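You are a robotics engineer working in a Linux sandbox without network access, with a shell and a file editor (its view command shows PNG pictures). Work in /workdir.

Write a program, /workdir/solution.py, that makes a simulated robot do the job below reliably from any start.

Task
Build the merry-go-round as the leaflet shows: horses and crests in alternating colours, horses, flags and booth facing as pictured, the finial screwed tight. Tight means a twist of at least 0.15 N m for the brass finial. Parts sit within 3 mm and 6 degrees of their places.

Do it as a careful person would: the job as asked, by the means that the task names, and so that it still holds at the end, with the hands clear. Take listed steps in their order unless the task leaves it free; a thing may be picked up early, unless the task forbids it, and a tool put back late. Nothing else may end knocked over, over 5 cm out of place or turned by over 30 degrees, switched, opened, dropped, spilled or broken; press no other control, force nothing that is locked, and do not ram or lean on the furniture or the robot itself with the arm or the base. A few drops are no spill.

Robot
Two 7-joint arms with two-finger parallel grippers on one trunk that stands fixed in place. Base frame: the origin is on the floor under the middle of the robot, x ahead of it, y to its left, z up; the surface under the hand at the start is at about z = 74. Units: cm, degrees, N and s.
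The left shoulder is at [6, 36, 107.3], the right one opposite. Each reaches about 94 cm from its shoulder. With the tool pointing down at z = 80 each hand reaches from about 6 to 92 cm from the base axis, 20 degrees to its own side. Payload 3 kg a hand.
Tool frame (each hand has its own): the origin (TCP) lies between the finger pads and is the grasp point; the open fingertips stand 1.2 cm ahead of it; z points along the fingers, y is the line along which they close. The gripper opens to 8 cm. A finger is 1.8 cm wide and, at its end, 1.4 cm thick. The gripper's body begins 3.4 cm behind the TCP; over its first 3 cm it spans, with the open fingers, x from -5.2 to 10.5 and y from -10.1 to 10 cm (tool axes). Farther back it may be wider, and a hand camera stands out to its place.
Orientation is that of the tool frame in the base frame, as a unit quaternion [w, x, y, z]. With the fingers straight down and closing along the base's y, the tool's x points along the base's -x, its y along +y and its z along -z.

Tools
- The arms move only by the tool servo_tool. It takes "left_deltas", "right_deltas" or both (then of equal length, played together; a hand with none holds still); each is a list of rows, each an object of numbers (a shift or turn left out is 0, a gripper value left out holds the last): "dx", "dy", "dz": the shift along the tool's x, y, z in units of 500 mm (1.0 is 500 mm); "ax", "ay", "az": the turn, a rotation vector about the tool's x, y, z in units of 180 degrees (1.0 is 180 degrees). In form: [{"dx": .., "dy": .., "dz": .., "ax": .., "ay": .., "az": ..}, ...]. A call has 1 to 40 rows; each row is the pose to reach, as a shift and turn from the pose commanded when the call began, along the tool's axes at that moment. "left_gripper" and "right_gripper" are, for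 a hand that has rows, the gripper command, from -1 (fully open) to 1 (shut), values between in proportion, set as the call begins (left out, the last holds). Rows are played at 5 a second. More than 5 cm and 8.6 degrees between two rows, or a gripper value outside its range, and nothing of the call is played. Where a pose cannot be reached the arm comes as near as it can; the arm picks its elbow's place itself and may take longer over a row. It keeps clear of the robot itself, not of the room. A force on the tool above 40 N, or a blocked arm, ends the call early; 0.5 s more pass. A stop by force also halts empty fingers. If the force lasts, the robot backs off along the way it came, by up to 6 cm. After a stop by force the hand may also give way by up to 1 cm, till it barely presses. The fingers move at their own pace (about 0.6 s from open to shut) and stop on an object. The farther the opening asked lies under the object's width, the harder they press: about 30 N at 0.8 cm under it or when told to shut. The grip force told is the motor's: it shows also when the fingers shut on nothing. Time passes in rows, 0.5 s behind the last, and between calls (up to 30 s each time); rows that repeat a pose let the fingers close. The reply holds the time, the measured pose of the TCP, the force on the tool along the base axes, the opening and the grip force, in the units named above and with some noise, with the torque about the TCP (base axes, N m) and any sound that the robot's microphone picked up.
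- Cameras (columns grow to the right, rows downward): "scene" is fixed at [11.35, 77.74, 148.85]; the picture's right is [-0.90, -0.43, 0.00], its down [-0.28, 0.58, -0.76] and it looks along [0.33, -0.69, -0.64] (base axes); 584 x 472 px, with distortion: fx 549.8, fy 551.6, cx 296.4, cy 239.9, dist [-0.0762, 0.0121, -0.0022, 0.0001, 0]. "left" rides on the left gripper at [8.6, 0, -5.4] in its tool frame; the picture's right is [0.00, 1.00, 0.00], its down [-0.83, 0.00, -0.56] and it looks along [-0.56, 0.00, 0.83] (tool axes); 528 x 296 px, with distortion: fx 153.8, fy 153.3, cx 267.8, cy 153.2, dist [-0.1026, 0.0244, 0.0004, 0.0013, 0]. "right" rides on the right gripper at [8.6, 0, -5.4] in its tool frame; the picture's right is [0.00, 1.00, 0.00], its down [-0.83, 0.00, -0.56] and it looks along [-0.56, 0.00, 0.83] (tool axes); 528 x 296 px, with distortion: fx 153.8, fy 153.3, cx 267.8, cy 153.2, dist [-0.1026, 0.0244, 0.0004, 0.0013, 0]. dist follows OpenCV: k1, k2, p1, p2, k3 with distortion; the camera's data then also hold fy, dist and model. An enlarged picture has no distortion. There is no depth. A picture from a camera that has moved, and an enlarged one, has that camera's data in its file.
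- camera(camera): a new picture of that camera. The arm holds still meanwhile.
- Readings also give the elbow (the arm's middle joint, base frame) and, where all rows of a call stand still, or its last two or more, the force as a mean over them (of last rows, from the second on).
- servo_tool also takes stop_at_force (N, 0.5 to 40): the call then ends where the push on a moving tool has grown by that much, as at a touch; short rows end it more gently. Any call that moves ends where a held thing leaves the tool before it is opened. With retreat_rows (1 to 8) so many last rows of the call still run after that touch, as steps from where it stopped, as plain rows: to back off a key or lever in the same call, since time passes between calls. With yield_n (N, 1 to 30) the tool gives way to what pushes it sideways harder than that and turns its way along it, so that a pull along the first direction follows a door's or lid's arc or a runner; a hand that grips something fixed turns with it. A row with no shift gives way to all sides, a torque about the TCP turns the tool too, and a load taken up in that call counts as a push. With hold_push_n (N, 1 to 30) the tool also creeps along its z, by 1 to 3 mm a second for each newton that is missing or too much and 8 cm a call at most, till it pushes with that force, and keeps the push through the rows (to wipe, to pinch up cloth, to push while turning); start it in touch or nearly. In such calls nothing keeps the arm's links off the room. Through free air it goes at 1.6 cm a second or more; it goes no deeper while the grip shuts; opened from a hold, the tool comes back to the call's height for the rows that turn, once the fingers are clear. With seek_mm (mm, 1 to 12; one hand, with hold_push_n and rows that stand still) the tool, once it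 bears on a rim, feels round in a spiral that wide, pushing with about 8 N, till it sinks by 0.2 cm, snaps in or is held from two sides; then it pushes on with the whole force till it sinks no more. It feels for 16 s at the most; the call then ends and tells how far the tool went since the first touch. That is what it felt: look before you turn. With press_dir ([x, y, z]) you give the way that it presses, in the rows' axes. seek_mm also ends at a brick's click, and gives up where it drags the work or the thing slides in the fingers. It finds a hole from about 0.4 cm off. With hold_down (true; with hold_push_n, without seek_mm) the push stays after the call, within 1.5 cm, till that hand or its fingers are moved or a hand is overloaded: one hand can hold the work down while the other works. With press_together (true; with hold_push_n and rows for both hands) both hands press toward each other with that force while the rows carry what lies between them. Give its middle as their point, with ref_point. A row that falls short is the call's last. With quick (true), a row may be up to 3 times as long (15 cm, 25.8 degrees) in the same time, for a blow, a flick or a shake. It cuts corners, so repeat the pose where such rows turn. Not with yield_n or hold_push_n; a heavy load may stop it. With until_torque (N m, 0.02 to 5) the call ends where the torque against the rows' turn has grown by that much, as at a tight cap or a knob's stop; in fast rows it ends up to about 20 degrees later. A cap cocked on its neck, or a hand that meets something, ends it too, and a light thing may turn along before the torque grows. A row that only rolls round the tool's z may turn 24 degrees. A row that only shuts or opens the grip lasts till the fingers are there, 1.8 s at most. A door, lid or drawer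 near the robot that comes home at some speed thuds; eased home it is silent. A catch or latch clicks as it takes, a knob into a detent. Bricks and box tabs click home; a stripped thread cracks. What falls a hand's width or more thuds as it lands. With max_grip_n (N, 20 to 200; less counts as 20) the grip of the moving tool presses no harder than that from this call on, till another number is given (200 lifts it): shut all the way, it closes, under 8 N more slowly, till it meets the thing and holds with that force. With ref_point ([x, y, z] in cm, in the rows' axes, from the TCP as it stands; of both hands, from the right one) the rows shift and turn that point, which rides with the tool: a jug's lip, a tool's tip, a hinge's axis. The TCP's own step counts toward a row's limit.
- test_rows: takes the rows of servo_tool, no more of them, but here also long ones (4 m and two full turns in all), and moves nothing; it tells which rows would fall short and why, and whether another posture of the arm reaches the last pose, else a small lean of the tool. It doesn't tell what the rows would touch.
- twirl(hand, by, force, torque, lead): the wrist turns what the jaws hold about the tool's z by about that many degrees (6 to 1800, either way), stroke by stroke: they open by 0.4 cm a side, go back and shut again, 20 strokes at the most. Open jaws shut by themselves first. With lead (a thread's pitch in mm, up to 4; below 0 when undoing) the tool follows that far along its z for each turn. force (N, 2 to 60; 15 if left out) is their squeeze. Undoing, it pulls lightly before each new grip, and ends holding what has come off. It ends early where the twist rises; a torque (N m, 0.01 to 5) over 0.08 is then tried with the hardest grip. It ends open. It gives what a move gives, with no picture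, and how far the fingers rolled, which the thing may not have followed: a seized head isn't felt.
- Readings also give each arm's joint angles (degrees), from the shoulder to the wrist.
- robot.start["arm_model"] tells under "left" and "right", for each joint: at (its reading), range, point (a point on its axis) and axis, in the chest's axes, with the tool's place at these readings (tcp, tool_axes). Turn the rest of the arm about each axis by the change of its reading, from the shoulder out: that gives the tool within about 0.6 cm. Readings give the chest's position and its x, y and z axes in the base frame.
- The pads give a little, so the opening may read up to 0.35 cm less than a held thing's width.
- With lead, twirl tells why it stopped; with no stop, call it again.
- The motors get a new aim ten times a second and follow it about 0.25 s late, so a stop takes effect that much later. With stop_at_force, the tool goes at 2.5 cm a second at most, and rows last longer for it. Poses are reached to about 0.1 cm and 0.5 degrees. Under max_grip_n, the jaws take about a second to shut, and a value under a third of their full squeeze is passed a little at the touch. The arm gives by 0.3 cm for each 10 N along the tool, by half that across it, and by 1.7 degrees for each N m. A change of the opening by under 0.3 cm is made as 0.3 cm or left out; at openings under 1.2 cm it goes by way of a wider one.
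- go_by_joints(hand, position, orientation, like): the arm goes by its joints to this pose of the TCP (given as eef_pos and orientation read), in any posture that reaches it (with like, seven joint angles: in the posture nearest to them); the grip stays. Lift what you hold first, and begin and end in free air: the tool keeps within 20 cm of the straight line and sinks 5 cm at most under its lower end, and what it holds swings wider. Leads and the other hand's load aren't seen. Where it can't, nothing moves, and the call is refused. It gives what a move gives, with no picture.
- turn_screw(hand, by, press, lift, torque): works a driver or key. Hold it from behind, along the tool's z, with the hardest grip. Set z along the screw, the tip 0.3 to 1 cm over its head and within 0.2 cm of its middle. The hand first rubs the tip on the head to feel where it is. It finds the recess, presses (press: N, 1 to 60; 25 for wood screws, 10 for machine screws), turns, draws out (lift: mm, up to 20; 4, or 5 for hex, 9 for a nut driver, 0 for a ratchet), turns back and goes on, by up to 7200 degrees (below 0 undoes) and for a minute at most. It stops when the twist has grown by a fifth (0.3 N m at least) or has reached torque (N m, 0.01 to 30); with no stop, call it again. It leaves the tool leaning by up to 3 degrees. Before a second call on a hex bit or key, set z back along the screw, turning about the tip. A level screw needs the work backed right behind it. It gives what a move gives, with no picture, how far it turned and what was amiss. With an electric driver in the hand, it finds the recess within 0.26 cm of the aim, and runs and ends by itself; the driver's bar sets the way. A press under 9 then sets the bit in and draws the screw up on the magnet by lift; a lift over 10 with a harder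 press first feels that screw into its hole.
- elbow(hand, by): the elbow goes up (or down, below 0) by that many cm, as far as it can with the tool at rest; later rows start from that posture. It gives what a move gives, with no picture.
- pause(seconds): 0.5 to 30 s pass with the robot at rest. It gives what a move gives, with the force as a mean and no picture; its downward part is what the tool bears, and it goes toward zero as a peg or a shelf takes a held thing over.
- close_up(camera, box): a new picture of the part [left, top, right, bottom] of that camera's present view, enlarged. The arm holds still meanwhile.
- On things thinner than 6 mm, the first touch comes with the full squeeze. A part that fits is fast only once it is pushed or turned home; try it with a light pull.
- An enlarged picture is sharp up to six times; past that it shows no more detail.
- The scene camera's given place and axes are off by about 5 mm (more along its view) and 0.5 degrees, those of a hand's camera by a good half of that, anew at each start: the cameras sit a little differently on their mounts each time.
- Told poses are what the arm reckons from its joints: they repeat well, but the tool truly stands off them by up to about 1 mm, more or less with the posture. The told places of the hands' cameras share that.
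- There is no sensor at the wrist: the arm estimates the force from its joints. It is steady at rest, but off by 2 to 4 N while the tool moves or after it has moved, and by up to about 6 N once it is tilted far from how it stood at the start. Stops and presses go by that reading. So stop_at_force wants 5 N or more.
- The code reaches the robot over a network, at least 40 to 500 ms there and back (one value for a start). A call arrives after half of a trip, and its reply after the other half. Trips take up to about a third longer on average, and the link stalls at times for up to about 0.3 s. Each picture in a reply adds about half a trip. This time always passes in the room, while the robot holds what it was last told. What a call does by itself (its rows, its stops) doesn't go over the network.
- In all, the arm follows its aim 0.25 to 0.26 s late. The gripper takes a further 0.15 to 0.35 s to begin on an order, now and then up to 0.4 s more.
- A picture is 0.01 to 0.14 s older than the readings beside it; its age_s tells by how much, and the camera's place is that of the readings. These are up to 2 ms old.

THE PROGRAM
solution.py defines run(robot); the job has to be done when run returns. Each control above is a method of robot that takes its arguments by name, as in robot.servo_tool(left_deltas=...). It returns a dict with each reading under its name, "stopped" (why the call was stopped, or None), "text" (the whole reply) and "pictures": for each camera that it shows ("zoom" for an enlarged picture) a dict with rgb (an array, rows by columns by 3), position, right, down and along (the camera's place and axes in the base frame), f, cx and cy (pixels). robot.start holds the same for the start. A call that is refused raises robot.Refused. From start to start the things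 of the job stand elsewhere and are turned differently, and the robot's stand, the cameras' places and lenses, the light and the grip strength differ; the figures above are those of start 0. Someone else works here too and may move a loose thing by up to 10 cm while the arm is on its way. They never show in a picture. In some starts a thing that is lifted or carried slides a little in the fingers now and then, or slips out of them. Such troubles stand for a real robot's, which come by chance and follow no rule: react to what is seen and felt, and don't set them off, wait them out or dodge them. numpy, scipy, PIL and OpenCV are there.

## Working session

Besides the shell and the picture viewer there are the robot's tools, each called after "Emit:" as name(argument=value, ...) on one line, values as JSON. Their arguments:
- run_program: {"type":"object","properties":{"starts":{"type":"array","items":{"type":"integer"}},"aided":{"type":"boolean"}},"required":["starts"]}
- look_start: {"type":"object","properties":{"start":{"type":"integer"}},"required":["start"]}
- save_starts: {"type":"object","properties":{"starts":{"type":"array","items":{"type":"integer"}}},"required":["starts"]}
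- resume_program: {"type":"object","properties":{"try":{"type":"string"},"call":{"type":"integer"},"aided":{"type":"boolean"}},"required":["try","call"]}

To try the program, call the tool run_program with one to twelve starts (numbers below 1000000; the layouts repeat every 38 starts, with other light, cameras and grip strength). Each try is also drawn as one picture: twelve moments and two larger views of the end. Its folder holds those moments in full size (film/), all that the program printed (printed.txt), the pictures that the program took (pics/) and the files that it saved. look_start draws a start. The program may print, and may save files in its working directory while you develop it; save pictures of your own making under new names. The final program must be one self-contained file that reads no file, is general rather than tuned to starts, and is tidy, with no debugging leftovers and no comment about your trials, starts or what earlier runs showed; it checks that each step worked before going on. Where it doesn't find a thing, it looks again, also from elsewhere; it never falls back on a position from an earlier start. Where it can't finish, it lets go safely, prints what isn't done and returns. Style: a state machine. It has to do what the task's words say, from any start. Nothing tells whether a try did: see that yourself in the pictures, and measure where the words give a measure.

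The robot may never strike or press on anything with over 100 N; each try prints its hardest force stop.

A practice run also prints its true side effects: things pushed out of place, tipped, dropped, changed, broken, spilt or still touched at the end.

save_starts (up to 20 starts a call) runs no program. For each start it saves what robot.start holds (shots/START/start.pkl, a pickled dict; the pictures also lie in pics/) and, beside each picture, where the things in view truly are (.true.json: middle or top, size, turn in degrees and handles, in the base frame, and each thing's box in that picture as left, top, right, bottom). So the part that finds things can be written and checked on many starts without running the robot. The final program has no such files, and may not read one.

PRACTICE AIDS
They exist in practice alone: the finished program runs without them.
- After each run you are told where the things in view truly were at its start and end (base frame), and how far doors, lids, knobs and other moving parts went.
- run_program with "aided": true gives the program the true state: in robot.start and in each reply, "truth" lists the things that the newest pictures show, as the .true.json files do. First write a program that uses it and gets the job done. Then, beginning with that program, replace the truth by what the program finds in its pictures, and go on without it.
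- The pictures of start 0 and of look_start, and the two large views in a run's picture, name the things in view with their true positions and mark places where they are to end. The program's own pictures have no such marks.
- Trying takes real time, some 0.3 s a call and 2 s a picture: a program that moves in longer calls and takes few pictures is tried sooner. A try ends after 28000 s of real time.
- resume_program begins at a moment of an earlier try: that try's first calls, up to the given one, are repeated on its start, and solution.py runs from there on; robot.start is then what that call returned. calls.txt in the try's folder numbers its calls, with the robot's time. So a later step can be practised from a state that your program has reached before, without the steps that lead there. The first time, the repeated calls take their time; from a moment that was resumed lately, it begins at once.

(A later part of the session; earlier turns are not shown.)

```bash
cd /workdir && cat dev/tail.py dev/st.py dev/sl.py dev/ed.py; ls dev; ls runs | tail -30; ls shots | wc -l; df -h /workdir | tail -1
```

```text
# ======================= development harness
import pickle, time, os, io, traceback
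np.set_printoptions(precision=2,suppress=True,linewidth=200)
LOGF=open('log.txt','w',buffering=1)
def log(*a): print(*a,file=LOGF)
KINDS={k.name:k for k in [MAT,LEAFLET,HORSE_HOLDER,CREST_HOLDER,FLAG_HOLDER,PLINTH,PLATFORM,DECK,CANOPY,COLUMN,*HORSES,*CRESTS,FINIAL,BOOTH,FLAG]}
class Proxy:
    def __init__(s,robot): s.r=robot; s.n=0; s.start=robot.start; s.Refused=robot.Refused; s.truth=robot.start.get('truth')
    def __getattr__(s,name):
        f=getattr(s.r,name)
        def g(**k):
            s.n+=1
            try: r=f(**k)
            except s.Refused as e:
                log('  #%d %s REFUSED %s'%(s.n,name,e)); raise
            if r.get('truth'): s.truth=r['truth']
            if name not in('camera','close_up','test_rows'):
                h=k.get('hand') or ('left' if 'left_deltas' in k else 'right')
                log('  #%d %s %s rows %d t %.0f pos'%(s.n,name,h[0],len(k.get(h+'_deltas',[])),r.get('clock',0)),np.array(r[h+'_eef_pos']),'F',np.array(r[h+'_force']).round(1),'gap',r[h+'_finger_gap'],'gf',r[h+'_grip_force'],'J',np.array(r[h+'_joint angles']).round().astype(int),('STOP '+str(r['stopped'])) if r['stopped'] else '',' '.join(l for l in r['text'].split('\n') if not l.startswith(('left_','right_','clock','chest')))[:300] if (name!='servo_tool' or r['stopped'] or 'sound' in r['text']) else '')
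            return r
        return g
class Pk(pickle.Pickler):
    def persistent_id(s,o):
        if isinstance(o,Kind): return ('k',o.name)
        if isinstance(o,Proxy): return ('r',0)
        if isinstance(o,State): return ('s',o.name)
        if isinstance(o,type) and globals().get(o.__name__) is o: return ('c',o.__name__)
def unpickle(path,robot):
    class U(pickle.Unpickler):
        def persistent_load(s,p): return {'k':lambda:KINDS[p[1]],'r':lambda:robot,'s':lambda:State[p[1]],'c':lambda:globals()[p[1]]}[p[0]]()
    return U(open(path,'rb')).load()
NV=[0]; JOB=[None]
_view_of=Arm.view_of
def view_of(self,picture):
    v=_view_of(self,picture); v.n=self.robot.n if self.robot.n else -1-(self.name=='right')
    pic={k:picture[k] for k in ('f','fy','cx','cy','dist') if k in picture}
    with open('views.pkl','ab') as f: pickle.dump(dict(n=v.n,hand=self.name,pic=pic,png=cv2.imencode('.png',v.rgb)[1],tool=v.tool,gap=v.gap,mount=v.mount,cast=v.cast,joints=self.joints,truth=self.robot.truth),f)
    return v
Arm.view_of=view_of
TN={'plinth':'plinth','platform':'platform','horse':'horse','column':'column','deck':'deck','crest':'crest','finial':'finial','booth':'booth','flag':'flag','canopy':'canopy'}
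def versus(thing):
    T=[t for t in (JOB[0].robot.truth or []) if thing.kind.name.split()[-1] in t['name']]
    if not T: return ''
    t=min(T,key=lambda t:norm(thing.middle-t['centre']))
    return 'TRUE err %s yaw %.1f tilt %s'%(thing.middle-t['centre'],wrap(yaw_of(thing.pose)-t['yaw'],thing.kind.period),t.get('tilt'))
_locate=World.locate
def locate(self,thing,views,spread,poses=None,**o):
    before=thing.pose; t=time.process_time(); f=_locate(self,thing,views,spread,poses,**o)
    fr=o.get('frame'); fr=shift(*thing.middle) if fr is None else fr
    log('    fit %-11s v%s s%.2f e %.2f p %.2f n %4.0f%s'%(thing.kind.name,[v.n for v in views],spread[0],f.edges,f.paint,f.support,'' if f.is_fair else ' BAD'),'d',untwist(inv(fr)@f.pose@inv(before)@fr) if f.pose is not None else None,versus(thing),'%.1fs'%(time.process_time()-t))
    with open('fits.pkl','ab') as g: pickle.dump(dict(views=[v.n for v in views],kind=thing.kind.name,before=before,pose=f.pose,world=[(x.kind.name,x.pose,x.rides_on(thing)) for x in self.things]),g)
    return f
World.locate=locate
_gather=World.gather
def gather(self,kinds,count,views,centre,reach):
    t=time.process_time(); got=_gather(self,kinds,count,views,centre,reach)
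    log('  gather',kinds[0].name,'%d/%d'%(len(got),count),'%.0fs'%(time.process_time()-t))
    for g in got: log('      ',g.kind.name,g.middle,'yaw %.0f tilt %.0f'%(yaw_of(g.pose),tilt_of(g.pose)),versus(g))
    return got
World.gather=gather
_find_route=find_route
def find_route(world,arm,goal,gap,load=None):
    r=_find_route(world,arm,goal,gap,load)
    if r is None: log('  NO ROUTE',arm.name,goal[:3,3],'yaw %.0f tilt %.0f'%(wrap(yaw_of(goal)-180),180-tilt_of(goal)))
    return r
_rib=rib_shift
def rib_shift(*a):
    r=_rib(*a); log('  ribs %.1f height %.2f'%(r,JOB[0].height())); return r
_fm=find_mount
def find_mount(*a):
    m,f=_fm(*a); log('  mount',untwist(inv(MOUNT)@m),'e %.2f p %.2f'%(f.edges,f.paint)); return m,f
def run(robot):
    px=Proxy(robot); cfg=eval(open('/workdir/dev/cfg.txt').read())
    if cfg.get('resume'):
        job,state,px.n=unpickle(cfg['resume'],px)
        for arm in job.arms.values(): arm.readings.update(robot.start)
        for k,v in vars(Job(Proxy(type('R',(),dict(start={**job.arms['left'].readings,'pictures':{n:a.lens for n,a in job.arms.items()}},Refused=None))))).items(): job.__dict__.setdefault(k,v)
    else: job,state=Job(px),State.FIND_PLINTH
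    JOB[0]=job; os.makedirs('st',exist_ok=True); t0=time.time()
    try:
        if cfg.get('hook'): exec(open(cfg['hook']).read(),globals()); state=hook(job,state)
        while state is not State.DONE:
            for arm in job.arms.values():
                for k in ('pictures','truth','text'): arm.readings.pop(k,None)
                arm.lens={**arm.lens,'rgb':np.broadcast_to(np.uint8(0),arm.lens['rgb'].shape)}
            if state in (State.PLAN,State.ALIGN,State.SCREW,State.SEARCH,State.INSPECT,State.CARRY,State.PUT_BACK,State.SURVEY):
                with open('st/%04d_%s.pkl'%(px.n,state.name),'wb') as f: vs=job.move and job.move.views; job.move and setattr(job.move,'views',[]); Pk(f).dump((job,state,px.n)); job.move and setattr(job.move,'views',vs)
            if state.name==cfg.get('until') or sum(s.thing is not None for s in job.seats)>=cfg.get('seats',99) or time.time()-t0>cfg.get('limit',2400): break
            m=job.move; t=time.process_time()
            log('%s call %d real %.0f'%(state.name,px.n,time.time()-t0),*(() if state is not State.APPROACH else (m.thing.kind.name,m.arm.name,'seat' if m.seat in job.seats else 'REST','at',m.thing.middle,'yaws %.0f %.0f leans %.0f %.0f cost %.2f %s'%(wrap(yaw_of(m.pick)-180),wrap(yaw_of(m.place)-180),180-tilt_of(m.pick),180-tilt_of(m.place),m.cost,m.posture))))
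            state=getattr(job,state.name.lower())()
    except Exception:
        log(traceback.format_exc()); print('CRASH',traceback.format_exc()[-300:])
    job.report(); print('seated',sum(s.thing is not None for s in job.seats),'attempts',''.join('%x'%s.attempts for s in job.seats),'calls',px.n,'real %.0f cpu %.0f'%(time.time()-t0,time.process_time()))
import sys; sys.path.insert(0,'/workdir/dev')
import lib; from vf import *
def loadstate(r,n):
    path=glob.glob(rdir(r)+'/st/%04d_*.pkl'%n)[0]
    class U(pickle.Unpickler):
        def persistent_load(s,p): return {'k':lambda:KINDS[p[1]],'r':lambda:None,'s':lambda:State[p[1]],'c':lambda:getattr(lib,p[1])}[p[0]]()
    return U(open(path,'rb')).load()[0]
def why(job,room,tool,gap):
    out=[]
    for t in job.world.things+['clutter']:
        w=World(job.world.table); w.things=job.world.all_of(MAT)
        if t=='clutter': w.clutter=job.world.clutter
        else: w.things=w.things+[t]
        try: c=Room(w).of_hand(tool,gap)
        except Exception: continue
        if c<0.6: out.append((t if t=='clutter' else t.kind.name,round(c,2)))
    return out
def show(m,t):
    if m is None: return 'NONE %.0fs'%(time.time()-t)
    return '%s %s%s y%.0f>%.0f l%.0f>%.0f c%.1f %.0fs'%(m.thing.kind.name,m.arm.name[0],'' if m.posture is None else '@%d'%m.posture[0],wrap(yaw_of(m.pick)-180),wrap(yaw_of(m.place)-180),180-tilt_of(m.pick),180-tilt_of(m.place),m.cost,time.time()-t)
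def dryrun(job,quiet=False):
    W=job.world; out=[]
    def goto(m):
        a=m.arm
        if m.posture is not None: a.aim=rest_pose(a); j=m.posture
        else: j=a.joints
        p=Path([a.aim],[j]).on_to(a.chain,raised(m.pick,10),m.pick,raised(m.pick,10),raised(m.place,10),m.place,drawn_back(m.place,6))
        for o in job.arms.values():
            o.aim=rest_pose(o); o.readings[o.name+'_joint angles']=rest_postures(o)[0]
        if p: a.aim=p.poses[-1]; a.readings[a.name+'_joint angles']=p.postures[-1]
    pl=job.plinth.thing
    if job.seats[0].thing is None and abs(wrap(yaw_of(pl.pose)+90))>15:
        t=time.time(); P=Planner(W,job.arms.values(),[]); m=P.choose([pl],P.facing_places(pl)); 
        if not quiet or m is None: out.append(show(m,t))
        if m: goto(m); pl.pose=m.seat.pose
    for seat in job.seats:
        for k in range(4):
            if seat.thing is not None: break
            t=time.time(); P=Planner(W,job.arms.values(),[])
            th=[x for x in W.all_of(seat.kind) if x.carrier is None]
            m=P.move_to(seat,th)
            if not quiet or m is None or m.seat is not seat or m.cost>3.5 or time.time()-t>8: out.append(('' if m is None or m.seat is seat else 'REST%d '%tilt_of(m.seat.pose))+(seat.kind.name+' ' if m is None else '')+show(m,t))
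            if m is not None: goto(m)
            if m is None or m.seat is seat or k==3:
                x=m.thing if m else th[0] if th else W.add(seat.kind,seat.pose); x.pose=seat.pose; x.pass_to(seat.base.thing); seat.thing=x
            else: m.thing.pose=m.seat.pose if tilt_of(m.seat.pose)>45 else standing(*m.seat.pose[:2,3],W.level(m.seat.pose[:3,3]),yaw_of(m.seat.pose))
    return out
"""short log: python dev/sl.py RUNGLOB [v]"""
import sys,re,glob
for d in sorted(glob.glob('/workdir/runs/'+sys.argv[1]+'*')):
    print('==',d.split('/')[-1]); out=''; state=''
    for l in open(d+'/log.txt'):
        l=l.rstrip(); w=l.split()
        if not w: continue
        if re.match(r'[A-Z_]+ call',l):
            state=w[0]
            if state=='APPROACH':
                if out: print(out)
                m=re.match(r'APPROACH call (\d+) real (\d+) (.*) (left|right) (seat|REST) at \[(.*)\] yaws (\S+) (\S+) leans (\S+) (\S+)',l)
                out='#%s %s %s%s y%s>%s'%(m[1],m[3],m[4][0],' REST' if m[5]=='REST' else '',m[7],m[8])+(' l%s>%s'%(m[9],m[10]) if max(float(m[9]),float(m[10]))>3 else '')+':'
            elif state not in('PLAN','GRASP','CARRY','ALIGN','INSERT','RELEASE','CHECK','SURVEY','CALIBRATE','LIFT','REGRIP','SCREW'): out+=' '+state
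            continue
        if w[0]=='fit':
            m=re.search(r'fit (.*?) +v\[(.*?)\] s(\S+) e (\S+) p (\S+) n +(\d+)( BAD)? d (\[.*?\]|None)',l)
            dd=[float(x) for x in m[8].strip('[]').split()] if m[8]!='None' else [0]*6
            big=max(map(abs,dd[:3]))>0.2 or max(map(abs,dd[3:]))>2.5
            t=re.search(r'TRUE err \[(.*?)\] yaw (\S+)',l); off=t and (max(abs(float(x)) for x in t[1].split())>0.2 or abs(float(t[2]))>2)
            if m[1]!='leaflet' and (float(m[4])<(0.5 if m[1] in ('plinth','canopy','finial','flag') or state=='INSPECT' else 0.62) or m[7] or (big and not (m[1]=='finial' and max(map(abs,dd[:5]))<3)) or off): out+=' [%s %s v%s e%s p%s%s%s%s]'%(state[:3],m[1].split()[-1],m[2].split(',')[-1].strip(),m[4],m[5],m[7] or '',' d'+re.sub(' +',' ',m[8]) if big else '',' TRUE '+re.sub(' +',' ',t[1])+' y'+t[2] if off else '')
        elif w[0]=='gather':
            a,b=w[-2].split('/')
            if a!=b or state=='SEARCH': out+=' {%s %s}'%(w[-3],w[-2])
        elif w[0][0]=='#':
            if 'STOP' in l: out+=' <%s %s STOP %s>'%(state[:3],w[0],l.split('STOP')[1][:int(sys.argv[2]) if len(sys.argv)>2 else 14].strip())
            elif 'REFUSED' in l: out+=' <'+l.strip()[:200]+'>'
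            elif re.search('sound|thud|heard',l): out+=' <%s sound>'%w[0]
        elif w[0]=='ribs': out+=' r%s/%s'%(w[1],w[3])
        elif w[0]=='mount': out+=' m'+w[-3]
        elif w[0]=='NO': out+=' <%s no route>'%state[:3]
        elif 'tilt' in l and l.startswith('       '):
            m=re.search(r'tilt (\d+)',l)
            if int(m[1])>3 or state=='SEARCH': out+=' (%s)'%re.sub(' +',' ',l.split('TRUE')[0].strip())
        else: out+='\n'+l[:200]
    print(out)
def sub(f,a,b):
    f='/workdir/src/'+[x for x in __import__('os').listdir('/workdir/src') if x.startswith(str(f))][0]
    s=open(f).read(); assert s.count(a)==1,(s.count(a),a); open(f,'w').write(s.replace(a,b))
def between_(f,a,b,new):
    f='/workdir/src/'+[x for x in __import__('os').listdir('/workdir/src') if x.startswith(str(f))][0]
    s=open(f).read(); i=s.index(a); j=s.index(b,i+1); open(f,'w').write(s[:i]+new+s[j:])
60_job_v1.py
b1.py
b2.py
b3.py
b4.py
b5.py
b6.py
c1.py
cfg.txt
e1.py
e2.py
e3.py
e4.py
e5.py
ed.py
f1.py
f2.py
f3.py
h1.py
lib.py
m1.py
m10.py
m11.py
m12.py
m13.py
m14.py
m15.py
m2.py
m3.py
m4.py
m5.py
m6.py
m7.py
m8.py
m9.py
mont.py
p1.py
p2.py
p3.py
pre.py
sf.py
show.py
sl.py
st.py
t1.py
t2.py
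t3.py
t4.py
t5.py
t6.py
tail.py
tail0.py
vf.py
x1.py
x2.py
xp.py
008_start7
009_start1
010_start1
011_start0
011_start11
011_start13
011_start15
011_start17
011_start18
011_start20
011_start24
011_start35
011_start6
012_start1
013_start1
014_start1
015_start1
016_start1
017_start1
018_start1
019_start1
020_start1
021_start1
022_start1
023_start1
024_start1
025_start0
025_start20
025_start3
025_start7
38
/dev/vda        252G  3.4G   78G   5% /
```

```bash
cd /workdir && echo "{'until':'PLAN'}" > dev/cfg.txt && cat src/*.py dev/tail.py > solution.py
```

```text
(no output)
```

Emit:
run_program(starts=[40,42,43,46,47,48,50,52,54,57,59,60])

```text
start 40: the program ran to its end; ended at 75 s after 42 calls; force stops 0; side effects: none; picture: runs/026_start40/film.png
truly, at the start (base frame, cm): fairground plinth middle [70.9, 4.0, 76.9], turned -117.0 degrees; round platform middle [84.6, 50.6, 75.8], turned 133.0 degrees; carousel horse middle [68.2, 47.5, 78.6], turned -90.0 degrees; carousel horse middle [63.0, 40.4, 78.6], turned -90.0 degrees; carousel horse middle [85.2, 28.5, 78.6], turned -90.0 degrees; carousel horse middle [63.0, 47.4, 78.6], turned -90.0 degrees; carousel horse middle [80.6, 28.5, 78.6], turned -90.0 degrees; carousel horse middle [76.0, 28.5, 78.6], turned -90.0 degrees; centre column middle [60.7, -22.8, 80.3], turned 46.0 degrees; upper deck middle [77.7, -30.3, 75.5], turned -91.0 degrees; painted crest middle [61.1, -15.0, 76.3], turned -91.0 degrees; painted crest middle [65.7, -15.1, 76.3], turned -91.0 degrees; painted crest middle [74.9, -15.3, 76.3], turned -91.0 degrees; painted crest middle [70.3, -15.2, 76.3], turned -91.0 degrees; painted crest middle [79.5, -15.3, 76.3], turned -91.0 degrees; painted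 crest middle [84.1, -15.4, 76.3], turned -91.0 degrees
truly, at the end (base frame, cm): fairground plinth middle [70.9, 4.0, 76.9], turned -117.0 degrees; round platform middle [84.6, 50.6, 75.8], turned 133.0 degrees; carousel horse middle [68.2, 47.5, 78.6], turned -90.0 degrees; carousel horse middle [63.0, 40.4, 78.6], turned -90.0 degrees; carousel horse middle [85.2, 28.5, 78.6], turned -90.0 degrees; carousel horse middle [63.0, 47.4, 78.6], turned -90.0 degrees; carousel horse middle [80.6, 28.5, 78.6], turned -90.0 degrees; carousel horse middle [76.0, 28.5, 78.6], turned -90.0 degrees; centre column middle [60.7, -22.8, 80.3], turned 46.0 degrees; upper deck middle [77.7, -30.3, 75.5], turned -91.0 degrees; painted crest middle [61.1, -15.0, 76.3], turned -91.0 degrees; painted crest middle [65.7, -15.1, 76.3], turned -91.0 degrees; painted crest middle [74.9, -15.3, 76.3], turned -91.0 degrees; painted crest middle [70.3, -15.2, 76.3], turned -91.0 degrees; painted crest middle [79.5, -15.3, 76.3], turned -91.0 degrees; painted crest middle [84.1, -15.4, 76.3], turned -91.0 degrees
Not done: platform, white horse, brown horse, white horse, brown horse, white horse, brown horse, column, upper deck, blue crest, teal crest, blue crest, teal crest, blue crest, teal crest, canopy, finial, booth, flag, flag
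seated 0 attempts 00000000000000000000 calls 42 real 204 cpu 36

start 42: the program ran to its end; ended at 72 s after 41 calls; force stops 0; side effects: none; picture: runs/026_start42/film.png
truly, at the start (base frame, cm): fairground plinth middle [65.0, -9.4, 76.9], turned -97.0 degrees; round platform middle [73.5, 29.9, 75.8], turned -52.0 degrees; carousel horse middle [58.2, 32.4, 78.6], turned -90.0 degrees; carousel horse middle [53.0, 25.4, 78.6], turned -90.0 degrees; carousel horse middle [75.2, 13.5, 78.6], turned -90.0 degrees; carousel horse middle [53.0, 32.4, 78.6], turned -90.0 degrees; carousel horse middle [70.6, 13.5, 78.6], turned -90.0 degrees; carousel horse middle [66.0, 13.5, 78.6], turned -90.0 degrees; centre column middle [49.4, -39.8, 80.3], turned -69.0 degrees; upper deck middle [68.0, -46.3, 75.5], turned -90.0 degrees; painted crest middle [51.1, -31.3, 76.3], turned -90.0 degrees; painted crest middle [55.7, -31.3, 76.3], turned -90.0 degrees; painted crest middle [64.9, -31.3, 76.3], turned -90.0 degrees; painted crest middle [60.3, -31.3, 76.3], turned -90.0 degrees; painted crest middle [69.5, -31.3, 76.3], turned -90.0 degrees; painted crest middle [74.1, -31.3, 76.3], turned -90.0 degrees
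truly, at the end (base frame, cm): fairground plinth middle [65.0, -9.4, 76.9], turned -97.0 degrees; round platform middle [73.5, 29.9, 75.8], turned -52.0 degrees; carousel horse middle [58.2, 32.4, 78.6], turned -90.0 degrees; carousel horse middle [53.0, 25.4, 78.6], turned -90.0 degrees; carousel horse middle [75.2, 13.5, 78.6], turned -90.0 degrees; carousel horse middle [53.0, 32.4, 78.6], turned -90.0 degrees; carousel horse middle [70.6, 13.5, 78.6], turned -90.0 degrees; carousel horse middle [66.0, 13.5, 78.6], turned -90.0 degrees; centre column middle [49.4, -39.8, 80.3], turned -69.0 degrees; upper deck middle [68.0, -46.3, 75.5], turned -90.0 degrees; painted crest middle [51.1, -31.3, 76.3], turned -90.0 degrees; painted crest middle [55.7, -31.3, 76.3], turned -90.0 degrees; painted crest middle [64.9, -31.3, 76.3], turned -90.0 degrees; painted crest middle [60.3, -31.3, 76.3], turned -90.0 degrees; painted crest middle [69.5, -31.3, 76.3], turned -90.0 degrees; painted crest middle [74.1, -31.3, 76.3], turned -90.0 degrees
Not done: platform, white horse, brown horse, white horse, brown horse, white horse, brown horse, column, upper deck, blue crest, teal crest, blue crest, teal crest, blue crest, teal crest, canopy, finial, booth, flag, flag
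seated 0 attempts 00000000000000000000 calls 41 real 239 cpu 43

start 43: the program ran to its end; ended at 78 s after 41 calls; force stops 0; side effects: none; picture: runs/026_start43/film.png
truly, at the start (base frame, cm): fairground plinth middle [52.9, 1.7, 76.9], turned 95.0 degrees; round platform middle [66.4, 41.3, 75.8], turned -147.0 degrees; carousel horse middle [47.9, 45.6, 78.6], turned -90.0 degrees; carousel horse middle [42.8, 38.5, 78.6], turned -90.0 degrees; carousel horse middle [65.0, 26.6, 78.6], turned -90.0 degrees; carousel horse middle [42.7, 45.5, 78.6], turned -90.0 degrees; carousel horse middle [60.4, 26.6, 78.6], turned -90.0 degrees; carousel horse middle [55.8, 26.6, 78.6], turned -90.0 degrees; centre column middle [44.5, -24.9, 80.3], turned -74.0 degrees; upper deck middle [62.9, -39.0, 75.5], turned 105.0 degrees; painted crest middle [42.5, -18.2, 76.3], turned -90.0 degrees; painted crest middle [47.1, -18.2, 76.3], turned -90.0 degrees; painted crest middle [56.3, -18.2, 76.3], turned -90.0 degrees; painted crest middle [51.7, -18.2, 76.3], turned -90.0 degrees; painted crest middle [60.9, -18.2, 76.3], turned -90.0 degrees; painted crest middle [65.5, -18.2, 76.3], turned -90.0 degrees
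truly, at the end (base frame, cm): fairground plinth middle [52.9, 1.7, 76.9], turned 95.0 degrees; round platform middle [66.4, 41.3, 75.8], turned -147.0 degrees; carousel horse middle [47.9, 45.6, 78.6], turned -90.0 degrees; carousel horse middle [42.8, 38.5, 78.6], turned -90.0 degrees; carousel horse middle [65.0, 26.6, 78.6], turned -90.0 degrees; carousel horse middle [42.7, 45.5, 78.6], turned -90.0 degrees; carousel horse middle [60.4, 26.6, 78.6], turned -90.0 degrees; carousel horse middle [55.8, 26.6, 78.6], turned -90.0 degrees; centre column middle [44.5, -24.9, 80.3], turned -74.0 degrees; upper deck middle [62.9, -39.0, 75.5], turned 105.0 degrees; painted crest middle [42.5, -18.2, 76.3], turned -90.0 degrees; painted crest middle [47.1, -18.2, 76.3], turned -90.0 degrees; painted crest middle [56.3, -18.2, 76.3], turned -90.0 degrees; painted crest middle [51.7, -18.2, 76.3], turned -90.0 degrees; painted crest middle [60.9, -18.2, 76.3], turned -90.0 degrees; painted crest middle [65.5, -18.2, 76.3], turned -90.0 degrees
Not done: platform, white horse, brown horse, white horse, brown horse, white horse, brown horse, column, upper deck, blue crest, teal crest, blue crest, teal crest, blue crest, teal crest, canopy, finial, booth, flag, flag
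seated 0 attempts 00000000000000000000 calls 41 real 266 cpu 45

start 46: the program ran to its end; ended at 84 s after 42 calls; force stops 0; side effects: none; picture: runs/026_start46/film.png
truly, at the start (base frame, cm): fairground plinth middle [68.1, -11.0, 76.9], turned -164.0 degrees; round platform middle [77.6, 31.9, 75.8], turned 113.0 degrees; carousel horse middle [61.7, 35.0, 78.6], turned -93.0 degrees; carousel horse middle [56.1, 28.3, 78.6], turned -93.0 degrees; carousel horse middle [77.6, 15.0, 78.6], turned -93.0 degrees; carousel horse middle [56.5, 35.3, 78.6], turned -93.0 degrees; carousel horse middle [73.0, 15.3, 78.6], turned -93.0 degrees; carousel horse middle [68.4, 15.5, 78.6], turned -93.0 degrees; centre column middle [57.9, -36.9, 80.3], turned 8.0 degrees; upper deck middle [77.0, -44.0, 75.5], turned -174.0 degrees; painted crest middle [57.5, -30.0, 76.3], turned -88.0 degrees; painted crest middle [62.1, -29.8, 76.3], turned -88.0 degrees; painted crest middle [71.3, -29.4, 76.3], turned -88.0 degrees; painted crest middle [66.7, -29.6, 76.3], turned -88.0 degrees; painted crest middle [75.9, -29.3, 76.3], turned -88.0 degrees; painted crest middle [80.5, -29.1, 76.3], turned -88.0 degrees
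truly, at the end (base frame, cm): fairground plinth middle [68.1, -11.0, 76.9], turned -164.0 degrees; round platform middle [77.6, 31.9, 75.8], turned 113.0 degrees; carousel horse middle [61.7, 35.0, 78.6], turned -93.0 degrees; carousel horse middle [56.1, 28.3, 78.6], turned -93.0 degrees; carousel horse middle [77.6, 15.0, 78.6], turned -93.0 degrees; carousel horse middle [56.5, 35.3, 78.6], turned -93.0 degrees; carousel horse middle [73.0, 15.3, 78.6], turned -93.0 degrees; carousel horse middle [68.4, 15.5, 78.6], turned -93.0 degrees; centre column middle [57.9, -36.9, 80.3], turned 8.0 degrees; upper deck middle [77.0, -44.0, 75.5], turned -174.0 degrees; painted crest middle [57.5, -30.0, 76.3], turned -88.0 degrees; painted crest middle [62.1, -29.8, 76.3], turned -88.0 degrees; painted crest middle [71.3, -29.4, 76.3], turned -88.0 degrees; painted crest middle [66.7, -29.6, 76.3], turned -88.0 degrees; painted crest middle [75.9, -29.3, 76.3], turned -88.0 degrees; painted crest middle [80.5, -29.1, 76.3], turned -88.0 degrees
Not done: platform, white horse, brown horse, white horse, brown horse, white horse, brown horse, column, upper deck, blue crest, teal crest, blue crest, teal crest, blue crest, teal crest, canopy, finial, booth, flag, flag
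seated 0 attempts 00000000000000000000 calls 42 real 266 cpu 46

start 47: the program ran to its end; ended at 74 s after 41 calls; force stops 0; side effects: none; picture: runs/026_start47/film.png
truly, at the start (base frame, cm): fairground plinth middle [59.0, 4.8, 76.9], turned -126.0 degrees; round platform middle [68.6, 44.0, 75.8], turned -152.0 degrees; carousel horse middle [51.6, 46.5, 78.6], turned -92.0 degrees; carousel horse middle [46.1, 39.7, 78.6], turned -92.0 degrees; carousel horse middle [67.8, 26.8, 78.6], turned -92.0 degrees; carousel horse middle [46.4, 46.7, 78.6], turned -92.0 degrees; carousel horse middle [63.2, 27.0, 78.6], turned -92.0 degrees; carousel horse middle [58.6, 27.2, 78.6], turned -92.0 degrees; centre column middle [53.1, -24.4, 80.3], turned -61.0 degrees; upper deck middle [70.9, -32.2, 75.5], turned -165.0 degrees; painted crest middle [46.6, -16.9, 76.3], turned -86.0 degrees; painted crest middle [51.2, -16.5, 76.3], turned -86.0 degrees; painted crest middle [60.3, -15.8, 76.3], turned -86.0 degrees; painted crest middle [55.7, -16.2, 76.3], turned -86.0 degrees; painted crest middle [64.9, -15.4, 76.3], turned -86.0 degrees; painted crest middle [69.5, -15.1, 76.3], turned -86.0 degrees
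truly, at the end (base frame, cm): fairground plinth middle [59.0, 4.8, 76.9], turned -126.0 degrees; round platform middle [68.6, 44.0, 75.8], turned -152.0 degrees; carousel horse middle [51.6, 46.5, 78.6], turned -92.0 degrees; carousel horse middle [46.1, 39.7, 78.6], turned -92.0 degrees; carousel horse middle [67.8, 26.8, 78.6], turned -92.0 degrees; carousel horse middle [46.4, 46.7, 78.6], turned -92.0 degrees; carousel horse middle [63.2, 27.0, 78.6], turned -92.0 degrees; carousel horse middle [58.6, 27.2, 78.6], turned -92.0 degrees; centre column middle [53.1, -24.4, 80.3], turned -61.0 degrees; upper deck middle [70.9, -32.2, 75.5], turned -165.0 degrees; painted crest middle [46.6, -16.9, 76.3], turned -86.0 degrees; painted crest middle [51.2, -16.5, 76.3], turned -86.0 degrees; painted crest middle [60.3, -15.8, 76.3], turned -86.0 degrees; painted crest middle [55.7, -16.2, 76.3], turned -86.0 degrees; painted crest middle [64.9, -15.4, 76.3], turned -86.0 degrees; painted crest middle [69.5, -15.1, 76.3], turned -86.0 degrees
Not done: platform, white horse, brown horse, white horse, brown horse, white horse, brown horse, column, upper deck, blue crest, teal crest, blue crest, teal crest, blue crest, teal crest, canopy, finial, booth, flag, flag
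seated 0 attempts 00000000000000000000 calls 41 real 242 cpu 38

start 48: the program ran to its end; ended at 84 s after 42 calls; force stops 0; side effects: none; picture: runs/026_start48/film.png
truly, at the start (base frame, cm): fairground plinth middle [71.9, -4.8, 76.9], turned -104.0 degrees; round platform middle [78.0, 41.8, 75.8], turned -141.0 degrees; carousel horse middle [63.2, 37.4, 78.6], turned -90.0 degrees; carousel horse middle [58.0, 30.4, 78.6], turned -90.0 degrees; carousel horse middle [80.2, 18.5, 78.6], turned -90.0 degrees; carousel horse middle [58.0, 37.4, 78.6], turned -90.0 degrees; carousel horse middle [75.6, 18.5, 78.6], turned -90.0 degrees; carousel horse middle [71.0, 18.5, 78.6], turned -90.0 degrees; centre column middle [60.2, -31.4, 80.3], turned -176.0 degrees; upper deck middle [76.1, -40.5, 75.5], turned -55.0 degrees; painted crest middle [56.4, -24.5, 76.3], turned -87.0 degrees; painted crest middle [61.0, -24.3, 76.3], turned -87.0 degrees; painted crest middle [70.2, -23.9, 76.3], turned -87.0 degrees; painted crest middle [65.6, -24.1, 76.3], turned -87.0 degrees; painted crest middle [74.8, -23.7, 76.3], turned -87.0 degrees; painted crest middle [79.4, -23.4, 76.3], turned -87.0 degrees
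truly, at the end (base frame, cm): fairground plinth middle [71.9, -4.8, 76.9], turned -104.0 degrees; round platform middle [78.0, 41.8, 75.8], turned -141.0 degrees; carousel horse middle [63.2, 37.4, 78.6], turned -90.0 degrees; carousel horse middle [58.0, 30.4, 78.6], turned -90.0 degrees; carousel horse middle [80.2, 18.5, 78.6], turned -90.0 degrees; carousel horse middle [58.0, 37.4, 78.6], turned -90.0 degrees; carousel horse middle [75.6, 18.5, 78.6], turned -90.0 degrees; carousel horse middle [71.0, 18.5, 78.6], turned -90.0 degrees; centre column middle [60.2, -31.4, 80.3], turned -176.0 degrees; upper deck middle [76.1, -40.5, 75.5], turned -55.0 degrees; painted crest middle [56.4, -24.5, 76.3], turned -87.0 degrees; painted crest middle [61.0, -24.3, 76.3], turned -87.0 degrees; painted crest middle [70.2, -23.9, 76.3], turned -87.0 degrees; painted crest middle [65.6, -24.1, 76.3], turned -87.0 degrees; painted crest middle [74.8, -23.7, 76.3], turned -87.0 degrees; painted crest middle [79.4, -23.4, 76.3], turned -87.0 degrees
Not done: platform, white horse, brown horse, white horse, brown horse, white horse, brown horse, column, upper deck, blue crest, teal crest, blue crest, teal crest, blue crest, teal crest, canopy, finial, booth, flag, flag
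seated 0 attempts 00000000000000000000 calls 42 real 281 cpu 49

start 50: the program ran to its end; ended at 61 s after 41 calls; force stops 0; side effects: none; picture: runs/026_start50/film.png
truly, at the start (base frame, cm): fairground plinth middle [59.7, -4.6, 76.9], turned 87.0 degrees; round platform middle [63.8, 41.6, 75.8], turned 42.0 degrees; carousel horse middle [51.6, 38.1, 78.6], turned -87.0 degrees; carousel horse middle [46.9, 30.8, 78.6], turned -87.0 degrees; carousel horse middle [69.8, 20.2, 78.6], turned -87.0 degrees; carousel horse middle [46.5, 37.8, 78.6], turned -87.0 degrees; carousel horse middle [65.2, 19.9, 78.6], turned -87.0 degrees; carousel horse middle [60.6, 19.7, 78.6], turned -87.0 degrees; centre column middle [54.7, -29.7, 80.3], turned -2.0 degrees; upper deck middle [66.9, -37.7, 75.5], turned 92.0 degrees; painted crest middle [46.8, -21.3, 76.3], turned -87.0 degrees; painted crest middle [51.3, -21.1, 76.3], turned -87.0 degrees; painted crest middle [60.5, -20.6, 76.3], turned -87.0 degrees; painted crest middle [55.9, -20.8, 76.3], turned -87.0 degrees; painted crest middle [65.1, -20.4, 76.3], turned -87.0 degrees; painted crest middle [69.7, -20.2, 76.3], turned -87.0 degrees
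truly, at the end (base frame, cm): fairground plinth middle [59.7, -4.6, 76.9], turned 87.0 degrees; round platform middle [63.8, 41.6, 75.8], turned 42.0 degrees; carousel horse middle [51.6, 38.1, 78.6], turned -87.0 degrees; carousel horse middle [46.9, 30.8, 78.6], turned -87.0 degrees; carousel horse middle [69.8, 20.2, 78.6], turned -87.0 degrees; carousel horse middle [46.5, 37.8, 78.6], turned -87.0 degrees; carousel horse middle [65.2, 19.9, 78.6], turned -87.0 degrees; carousel horse middle [60.6, 19.7, 78.6], turned -87.0 degrees; centre column middle [54.7, -29.7, 80.3], turned -2.0 degrees; upper deck middle [66.9, -37.7, 75.5], turned 92.0 degrees; painted crest middle [46.8, -21.3, 76.3], turned -87.0 degrees; painted crest middle [51.3, -21.1, 76.3], turned -87.0 degrees; painted crest middle [60.5, -20.6, 76.3], turned -87.0 degrees; painted crest middle [55.9, -20.8, 76.3], turned -87.0 degrees; painted crest middle [65.1, -20.4, 76.3], turned -87.0 degrees; painted crest middle [69.7, -20.2, 76.3], turned -87.0 degrees
Not done: platform, white horse, brown horse, white horse, brown horse, white horse, brown horse, column, upper deck, blue crest, teal crest, blue crest, teal crest, blue crest, teal crest, canopy, finial, booth, flag, flag
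seated 0 attempts 00000000000000000000 calls 41 real 255 cpu 43

start 52: the program ran to its end; ended at 94 s after 41 calls; force stops 0; side effects: none; picture: runs/026_start52/film.png
truly, at the start (base frame, cm): fairground plinth middle [50.4, -8.3, 76.9], turned -168.0 degrees; round platform middle [56.3, 36.7, 75.8], turned -153.0 degrees; carousel horse middle [43.2, 32.4, 78.6], turned -90.0 degrees; carousel horse middle [38.0, 25.4, 78.6], turned -90.0 degrees; carousel horse middle [60.2, 13.4, 78.6], turned -90.0 degrees; carousel horse middle [38.0, 32.4, 78.6], turned -90.0 degrees; carousel horse middle [55.6, 13.4, 78.6], turned -90.0 degrees; carousel horse middle [51.0, 13.4, 78.6], turned -90.0 degrees; centre column middle [42.3, -36.4, 80.3], turned -98.0 degrees; upper deck middle [57.3, -47.9, 75.5], turned -115.0 degrees; painted crest middle [37.5, -28.2, 76.3], turned -90.0 degrees; painted crest middle [42.1, -28.2, 76.3], turned -90.0 degrees; painted crest middle [51.3, -28.2, 76.3], turned -90.0 degrees; painted crest middle [46.7, -28.2, 76.3], turned -90.0 degrees; painted crest middle [55.9, -28.2, 76.3], turned -90.0 degrees; painted crest middle [60.5, -28.2, 76.3], turned -90.0 degrees
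truly, at the end (base frame, cm): fairground plinth middle [50.4, -8.3, 76.9], turned -168.0 degrees; round platform middle [56.3, 36.7, 75.8], turned -153.0 degrees; carousel horse middle [43.2, 32.4, 78.6], turned -90.0 degrees; carousel horse middle [38.0, 25.4, 78.6], turned -90.0 degrees; carousel horse middle [60.2, 13.4, 78.6], turned -90.0 degrees; carousel horse middle [38.0, 32.4, 78.6], turned -90.0 degrees; carousel horse middle [55.6, 13.4, 78.6], turned -90.0 degrees; carousel horse middle [51.0, 13.4, 78.6], turned -90.0 degrees; centre column middle [42.3, -36.4, 80.3], turned -98.0 degrees; upper deck middle [57.3, -47.9, 75.5], turned -115.0 degrees; painted crest middle [37.5, -28.2, 76.3], turned -90.0 degrees; painted crest middle [42.1, -28.2, 76.3], turned -90.0 degrees; painted crest middle [51.3, -28.2, 76.3], turned -90.0 degrees; painted crest middle [46.7, -28.2, 76.3], turned -90.0 degrees; painted crest middle [55.9, -28.2, 76.3], turned -90.0 degrees; painted crest middle [60.5, -28.2, 76.3], turned -90.0 degrees
Not done: platform, white horse, brown horse, white horse, brown horse, white horse, brown horse, column, upper deck, blue crest, teal crest, blue crest, teal crest, blue crest, teal crest, canopy, finial, booth, flag, flag
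seated 0 attempts 00000000000000000000 calls 41 real 303 cpu 62

start 54: the program ran to its end; ended at 68 s after 41 calls; force stops 0; side effects: none; picture: runs/026_start54/film.png
truly, at the start (base frame, cm): fairground plinth middle [64.4, -3.0, 76.9], turned -96.0 degrees; round platform middle [76.4, 32.1, 75.8], turned -22.0 degrees; carousel horse middle [58.3, 36.8, 78.6], turned -93.0 degrees; carousel horse middle [52.7, 30.1, 78.6], turned -93.0 degrees; carousel horse middle [74.2, 16.9, 78.6], turned -93.0 degrees; carousel horse middle [53.1, 37.1, 78.6], turned -93.0 degrees; carousel horse middle [69.6, 17.1, 78.6], turned -93.0 degrees; carousel horse middle [65.0, 17.4, 78.6], turned -93.0 degrees; centre column middle [51.8, -41.4, 80.3], turned -132.0 degrees; upper deck middle [72.2, -43.3, 75.5], turned 14.0 degrees; painted crest middle [52.6, -27.0, 76.3], turned -89.0 degrees; painted crest middle [57.2, -26.9, 76.3], turned -89.0 degrees; painted crest middle [66.4, -26.8, 76.3], turned -89.0 degrees; painted crest middle [61.8, -26.9, 76.3], turned -89.0 degrees; painted crest middle [71.0, -26.8, 76.3], turned -89.0 degrees; painted crest middle [75.6, -26.7, 76.3], turned -89.0 degrees
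truly, at the end (base frame, cm): fairground plinth middle [64.4, -3.0, 76.9], turned -96.0 degrees; round platform middle [76.4, 32.1, 75.8], turned -22.0 degrees; carousel horse middle [58.3, 36.8, 78.6], turned -93.0 degrees; carousel horse middle [52.7, 30.1, 78.6], turned -93.0 degrees; carousel horse middle [74.2, 16.9, 78.6], turned -93.0 degrees; carousel horse middle [53.1, 37.1, 78.6], turned -93.0 degrees; carousel horse middle [69.6, 17.1, 78.6], turned -93.0 degrees; carousel horse middle [65.0, 17.4, 78.6], turned -93.0 degrees; centre column middle [51.8, -41.4, 80.3], turned -132.0 degrees; upper deck middle [72.2, -43.3, 75.5], turned 14.0 degrees; painted crest middle [52.6, -27.0, 76.3], turned -89.0 degrees; painted crest middle [57.2, -26.9, 76.3], turned -89.0 degrees; painted crest middle [66.4, -26.8, 76.3], turned -89.0 degrees; painted crest middle [61.8, -26.9, 76.3], turned -89.0 degrees; painted crest middle [71.0, -26.8, 76.3], turned -89.0 degrees; painted crest middle [75.6, -26.7, 76.3], turned -89.0 degrees
Not done: platform, white horse, brown horse, white horse, brown horse, white horse, brown horse, column, upper deck, blue crest, teal crest, blue crest, teal crest, blue crest, teal crest, canopy, finial, booth, flag, flag
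seated 0 attempts 00000000000000000000 calls 41 real 260 cpu 47

start 57: the program ran to its end; ended at 84 s after 41 calls; force stops 0; side effects: none; picture: runs/026_start57/film.png
truly, at the start (base frame, cm): fairground plinth middle [65.6, -3.4, 76.9], turned 3.0 degrees; round platform middle [71.1, 36.4, 75.8], turned -80.0 degrees; carousel horse middle [56.4, 40.3, 78.6], turned -86.0 degrees; carousel horse middle [51.7, 32.9, 78.6], turned -86.0 degrees; carousel horse middle [74.8, 22.6, 78.6], turned -86.0 degrees; carousel horse middle [51.2, 39.9, 78.6], turned -86.0 degrees; carousel horse middle [70.2, 22.3, 78.6], turned -86.0 degrees; carousel horse middle [65.6, 21.9, 78.6], turned -86.0 degrees; centre column middle [49.9, -34.3, 80.3], turned 154.0 degrees; upper deck middle [72.2, -42.1, 75.5], turned 112.0 degrees; painted crest middle [49.8, -26.3, 76.3], turned -83.0 degrees; painted crest middle [54.4, -25.7, 76.3], turned -83.0 degrees; painted crest middle [63.5, -24.6, 76.3], turned -83.0 degrees; painted crest middle [58.9, -25.2, 76.3], turned -83.0 degrees; painted crest middle [68.1, -24.0, 76.3], turned -83.0 degrees; painted crest middle [72.6, -23.5, 76.3], turned -83.0 degrees
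truly, at the end (base frame, cm): fairground plinth middle [65.6, -3.4, 76.9], turned 3.0 degrees; round platform middle [71.1, 36.4, 75.8], turned -80.0 degrees; carousel horse middle [56.4, 40.3, 78.6], turned -86.0 degrees; carousel horse middle [51.7, 32.9, 78.6], turned -86.0 degrees; carousel horse middle [74.8, 22.6, 78.6], turned -86.0 degrees; carousel horse middle [51.2, 39.9, 78.6], turned -86.0 degrees; carousel horse middle [70.2, 22.3, 78.6], turned -86.0 degrees; carousel horse middle [65.6, 21.9, 78.6], turned -86.0 degrees; centre column middle [49.9, -34.3, 80.3], turned 154.0 degrees; upper deck middle [72.2, -42.1, 75.5], turned 112.0 degrees; painted crest middle [49.8, -26.3, 76.3], turned -83.0 degrees; painted crest middle [54.4, -25.7, 76.3], turned -83.0 degrees; painted crest middle [63.5, -24.6, 76.3], turned -83.0 degrees; painted crest middle [58.9, -25.2, 76.3], turned -83.0 degrees; painted crest middle [68.1, -24.0, 76.3], turned -83.0 degrees; painted crest middle [72.6, -23.5, 76.3], turned -83.0 degrees
Not done: platform, white horse, brown horse, white horse, brown horse, white horse, brown horse, column, upper deck, blue crest, teal crest, blue crest, teal crest, blue crest, teal crest, canopy, finial, booth, flag, flag
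seated 0 attempts 00000000000000000000 calls 41 real 268 cpu 50

start 59: the program ran to its end; ended at 75 s after 41 calls; force stops 0; side effects: none; picture: runs/026_start59/film.png
truly, at the start (base frame, cm): fairground plinth middle [62.5, -0.2, 76.9], turned -138.0 degrees; round platform middle [76.5, 40.7, 75.8], turned 24.0 degrees; carousel horse middle [58.6, 39.4, 78.6], turned -92.0 degrees; carousel horse middle [53.2, 32.6, 78.6], turned -92.0 degrees; carousel horse middle [75.0, 19.9, 78.6], turned -92.0 degrees; carousel horse middle [53.4, 39.6, 78.6], turned -92.0 degrees; carousel horse middle [70.4, 20.0, 78.6], turned -92.0 degrees; carousel horse middle [65.8, 20.2, 78.6], turned -92.0 degrees; centre column middle [58.4, -32.9, 80.3], turned -22.0 degrees; upper deck middle [73.8, -42.1, 75.5], turned 10.0 degrees; painted crest middle [52.5, -23.2, 76.3], turned -90.0 degrees; painted crest middle [57.1, -23.2, 76.3], turned -90.0 degrees; painted crest middle [66.3, -23.2, 76.3], turned -90.0 degrees; painted crest middle [61.7, -23.2, 76.3], turned -90.0 degrees; painted crest middle [70.9, -23.2, 76.3], turned -90.0 degrees; painted crest middle [75.5, -23.2, 76.3], turned -90.0 degrees
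truly, at the end (base frame, cm): fairground plinth middle [62.5, -0.2, 76.9], turned -138.0 degrees; round platform middle [76.5, 40.7, 75.8], turned 24.0 degrees; carousel horse middle [58.6, 39.4, 78.6], turned -92.0 degrees; carousel horse middle [53.2, 32.6, 78.6], turned -92.0 degrees; carousel horse middle [75.0, 19.9, 78.6], turned -92.0 degrees; carousel horse middle [53.4, 39.6, 78.6], turned -92.0 degrees; carousel horse middle [70.4, 20.0, 78.6], turned -92.0 degrees; carousel horse middle [65.8, 20.2, 78.6], turned -92.0 degrees; centre column middle [58.4, -32.9, 80.3], turned -22.0 degrees; upper deck middle [73.8, -42.1, 75.5], turned 10.0 degrees; painted crest middle [52.5, -23.2, 76.3], turned -90.0 degrees; painted crest middle [57.1, -23.2, 76.3], turned -90.0 degrees; painted crest middle [66.3, -23.2, 76.3], turned -90.0 degrees; painted crest middle [61.7, -23.2, 76.3], turned -90.0 degrees; painted crest middle [70.9, -23.2, 76.3], turned -90.0 degrees; painted crest middle [75.5, -23.2, 76.3], turned -90.0 degrees
Not done: platform, white horse, brown horse, white horse, brown horse, white horse, brown horse, column, upper deck, blue crest, teal crest, blue crest, teal crest, blue crest, teal crest, canopy, finial, booth, flag, flag
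seated 0 attempts 00000000000000000000 calls 41 real 220 cpu 39

start 60: the program ran to its end; ended at 62 s after 41 calls; force stops 0; side effects: none; picture: runs/026_start60/film.png
truly, at the start (base frame, cm): fairground plinth middle [60.3, 3.8, 76.9], turned -30.0 degrees; round platform middle [73.1, 42.9, 75.8], turned 8.0 degrees; carousel horse middle [53.9, 44.3, 78.6], turned -92.0 degrees; carousel horse middle [48.5, 37.5, 78.6], turned -92.0 degrees; carousel horse middle [70.3, 24.8, 78.6], turned -92.0 degrees; carousel horse middle [48.7, 44.5, 78.6], turned -92.0 degrees; carousel horse middle [65.7, 25.0, 78.6], turned -92.0 degrees; carousel horse middle [61.1, 25.1, 78.6], turned -92.0 degrees; centre column middle [53.8, -31.4, 80.3], turned 6.0 degrees; upper deck middle [70.2, -36.2, 75.5], turned -116.0 degrees; painted crest middle [47.2, -22.3, 76.3], turned -86.0 degrees; painted crest middle [51.8, -22.0, 76.3], turned -86.0 degrees; painted crest middle [61.0, -21.3, 76.3], turned -86.0 degrees; painted crest middle [56.4, -21.7, 76.3], turned -86.0 degrees; painted crest middle [65.6, -21.0, 76.3], turned -86.0 degrees; painted crest middle [70.2, -20.7, 76.3], turned -86.0 degrees
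truly, at the end (base frame, cm): fairground plinth middle [60.3, 3.8, 76.9], turned -30.0 degrees; round platform middle [73.1, 42.9, 75.8], turned 8.0 degrees; carousel horse middle [53.9, 44.3, 78.6], turned -92.0 degrees; carousel horse middle [48.5, 37.5, 78.6], turned -92.0 degrees; carousel horse middle [70.3, 24.8, 78.6], turned -92.0 degrees; carousel horse middle [48.7, 44.5, 78.6], turned -92.0 degrees; carousel horse middle [65.7, 25.0, 78.6], turned -92.0 degrees; carousel horse middle [61.1, 25.1, 78.6], turned -92.0 degrees; centre column middle [53.8, -31.4, 80.3], turned 6.0 degrees; upper deck middle [70.2, -36.2, 75.5], turned -116.0 degrees; painted crest middle [47.2, -22.3, 76.3], turned -86.0 degrees; painted crest middle [51.8, -22.0, 76.3], turned -86.0 degrees; painted crest middle [61.0, -21.3, 76.3], turned -86.0 degrees; painted crest middle [56.4, -21.7, 76.3], turned -86.0 degrees; painted crest middle [65.6, -21.0, 76.3], turned -86.0 degrees; painted crest middle [70.2, -20.7, 76.3], turned -86.0 degrees
Not done: platform, white horse, brown horse, white horse, brown horse, white horse, brown horse, column, upper deck, blue crest, teal crest, blue crest, teal crest, blue crest, teal crest, canopy, finial, booth, flag, flag
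seated 0 attempts 00000000000000000000 calls 41 real 262 cpu 47
```

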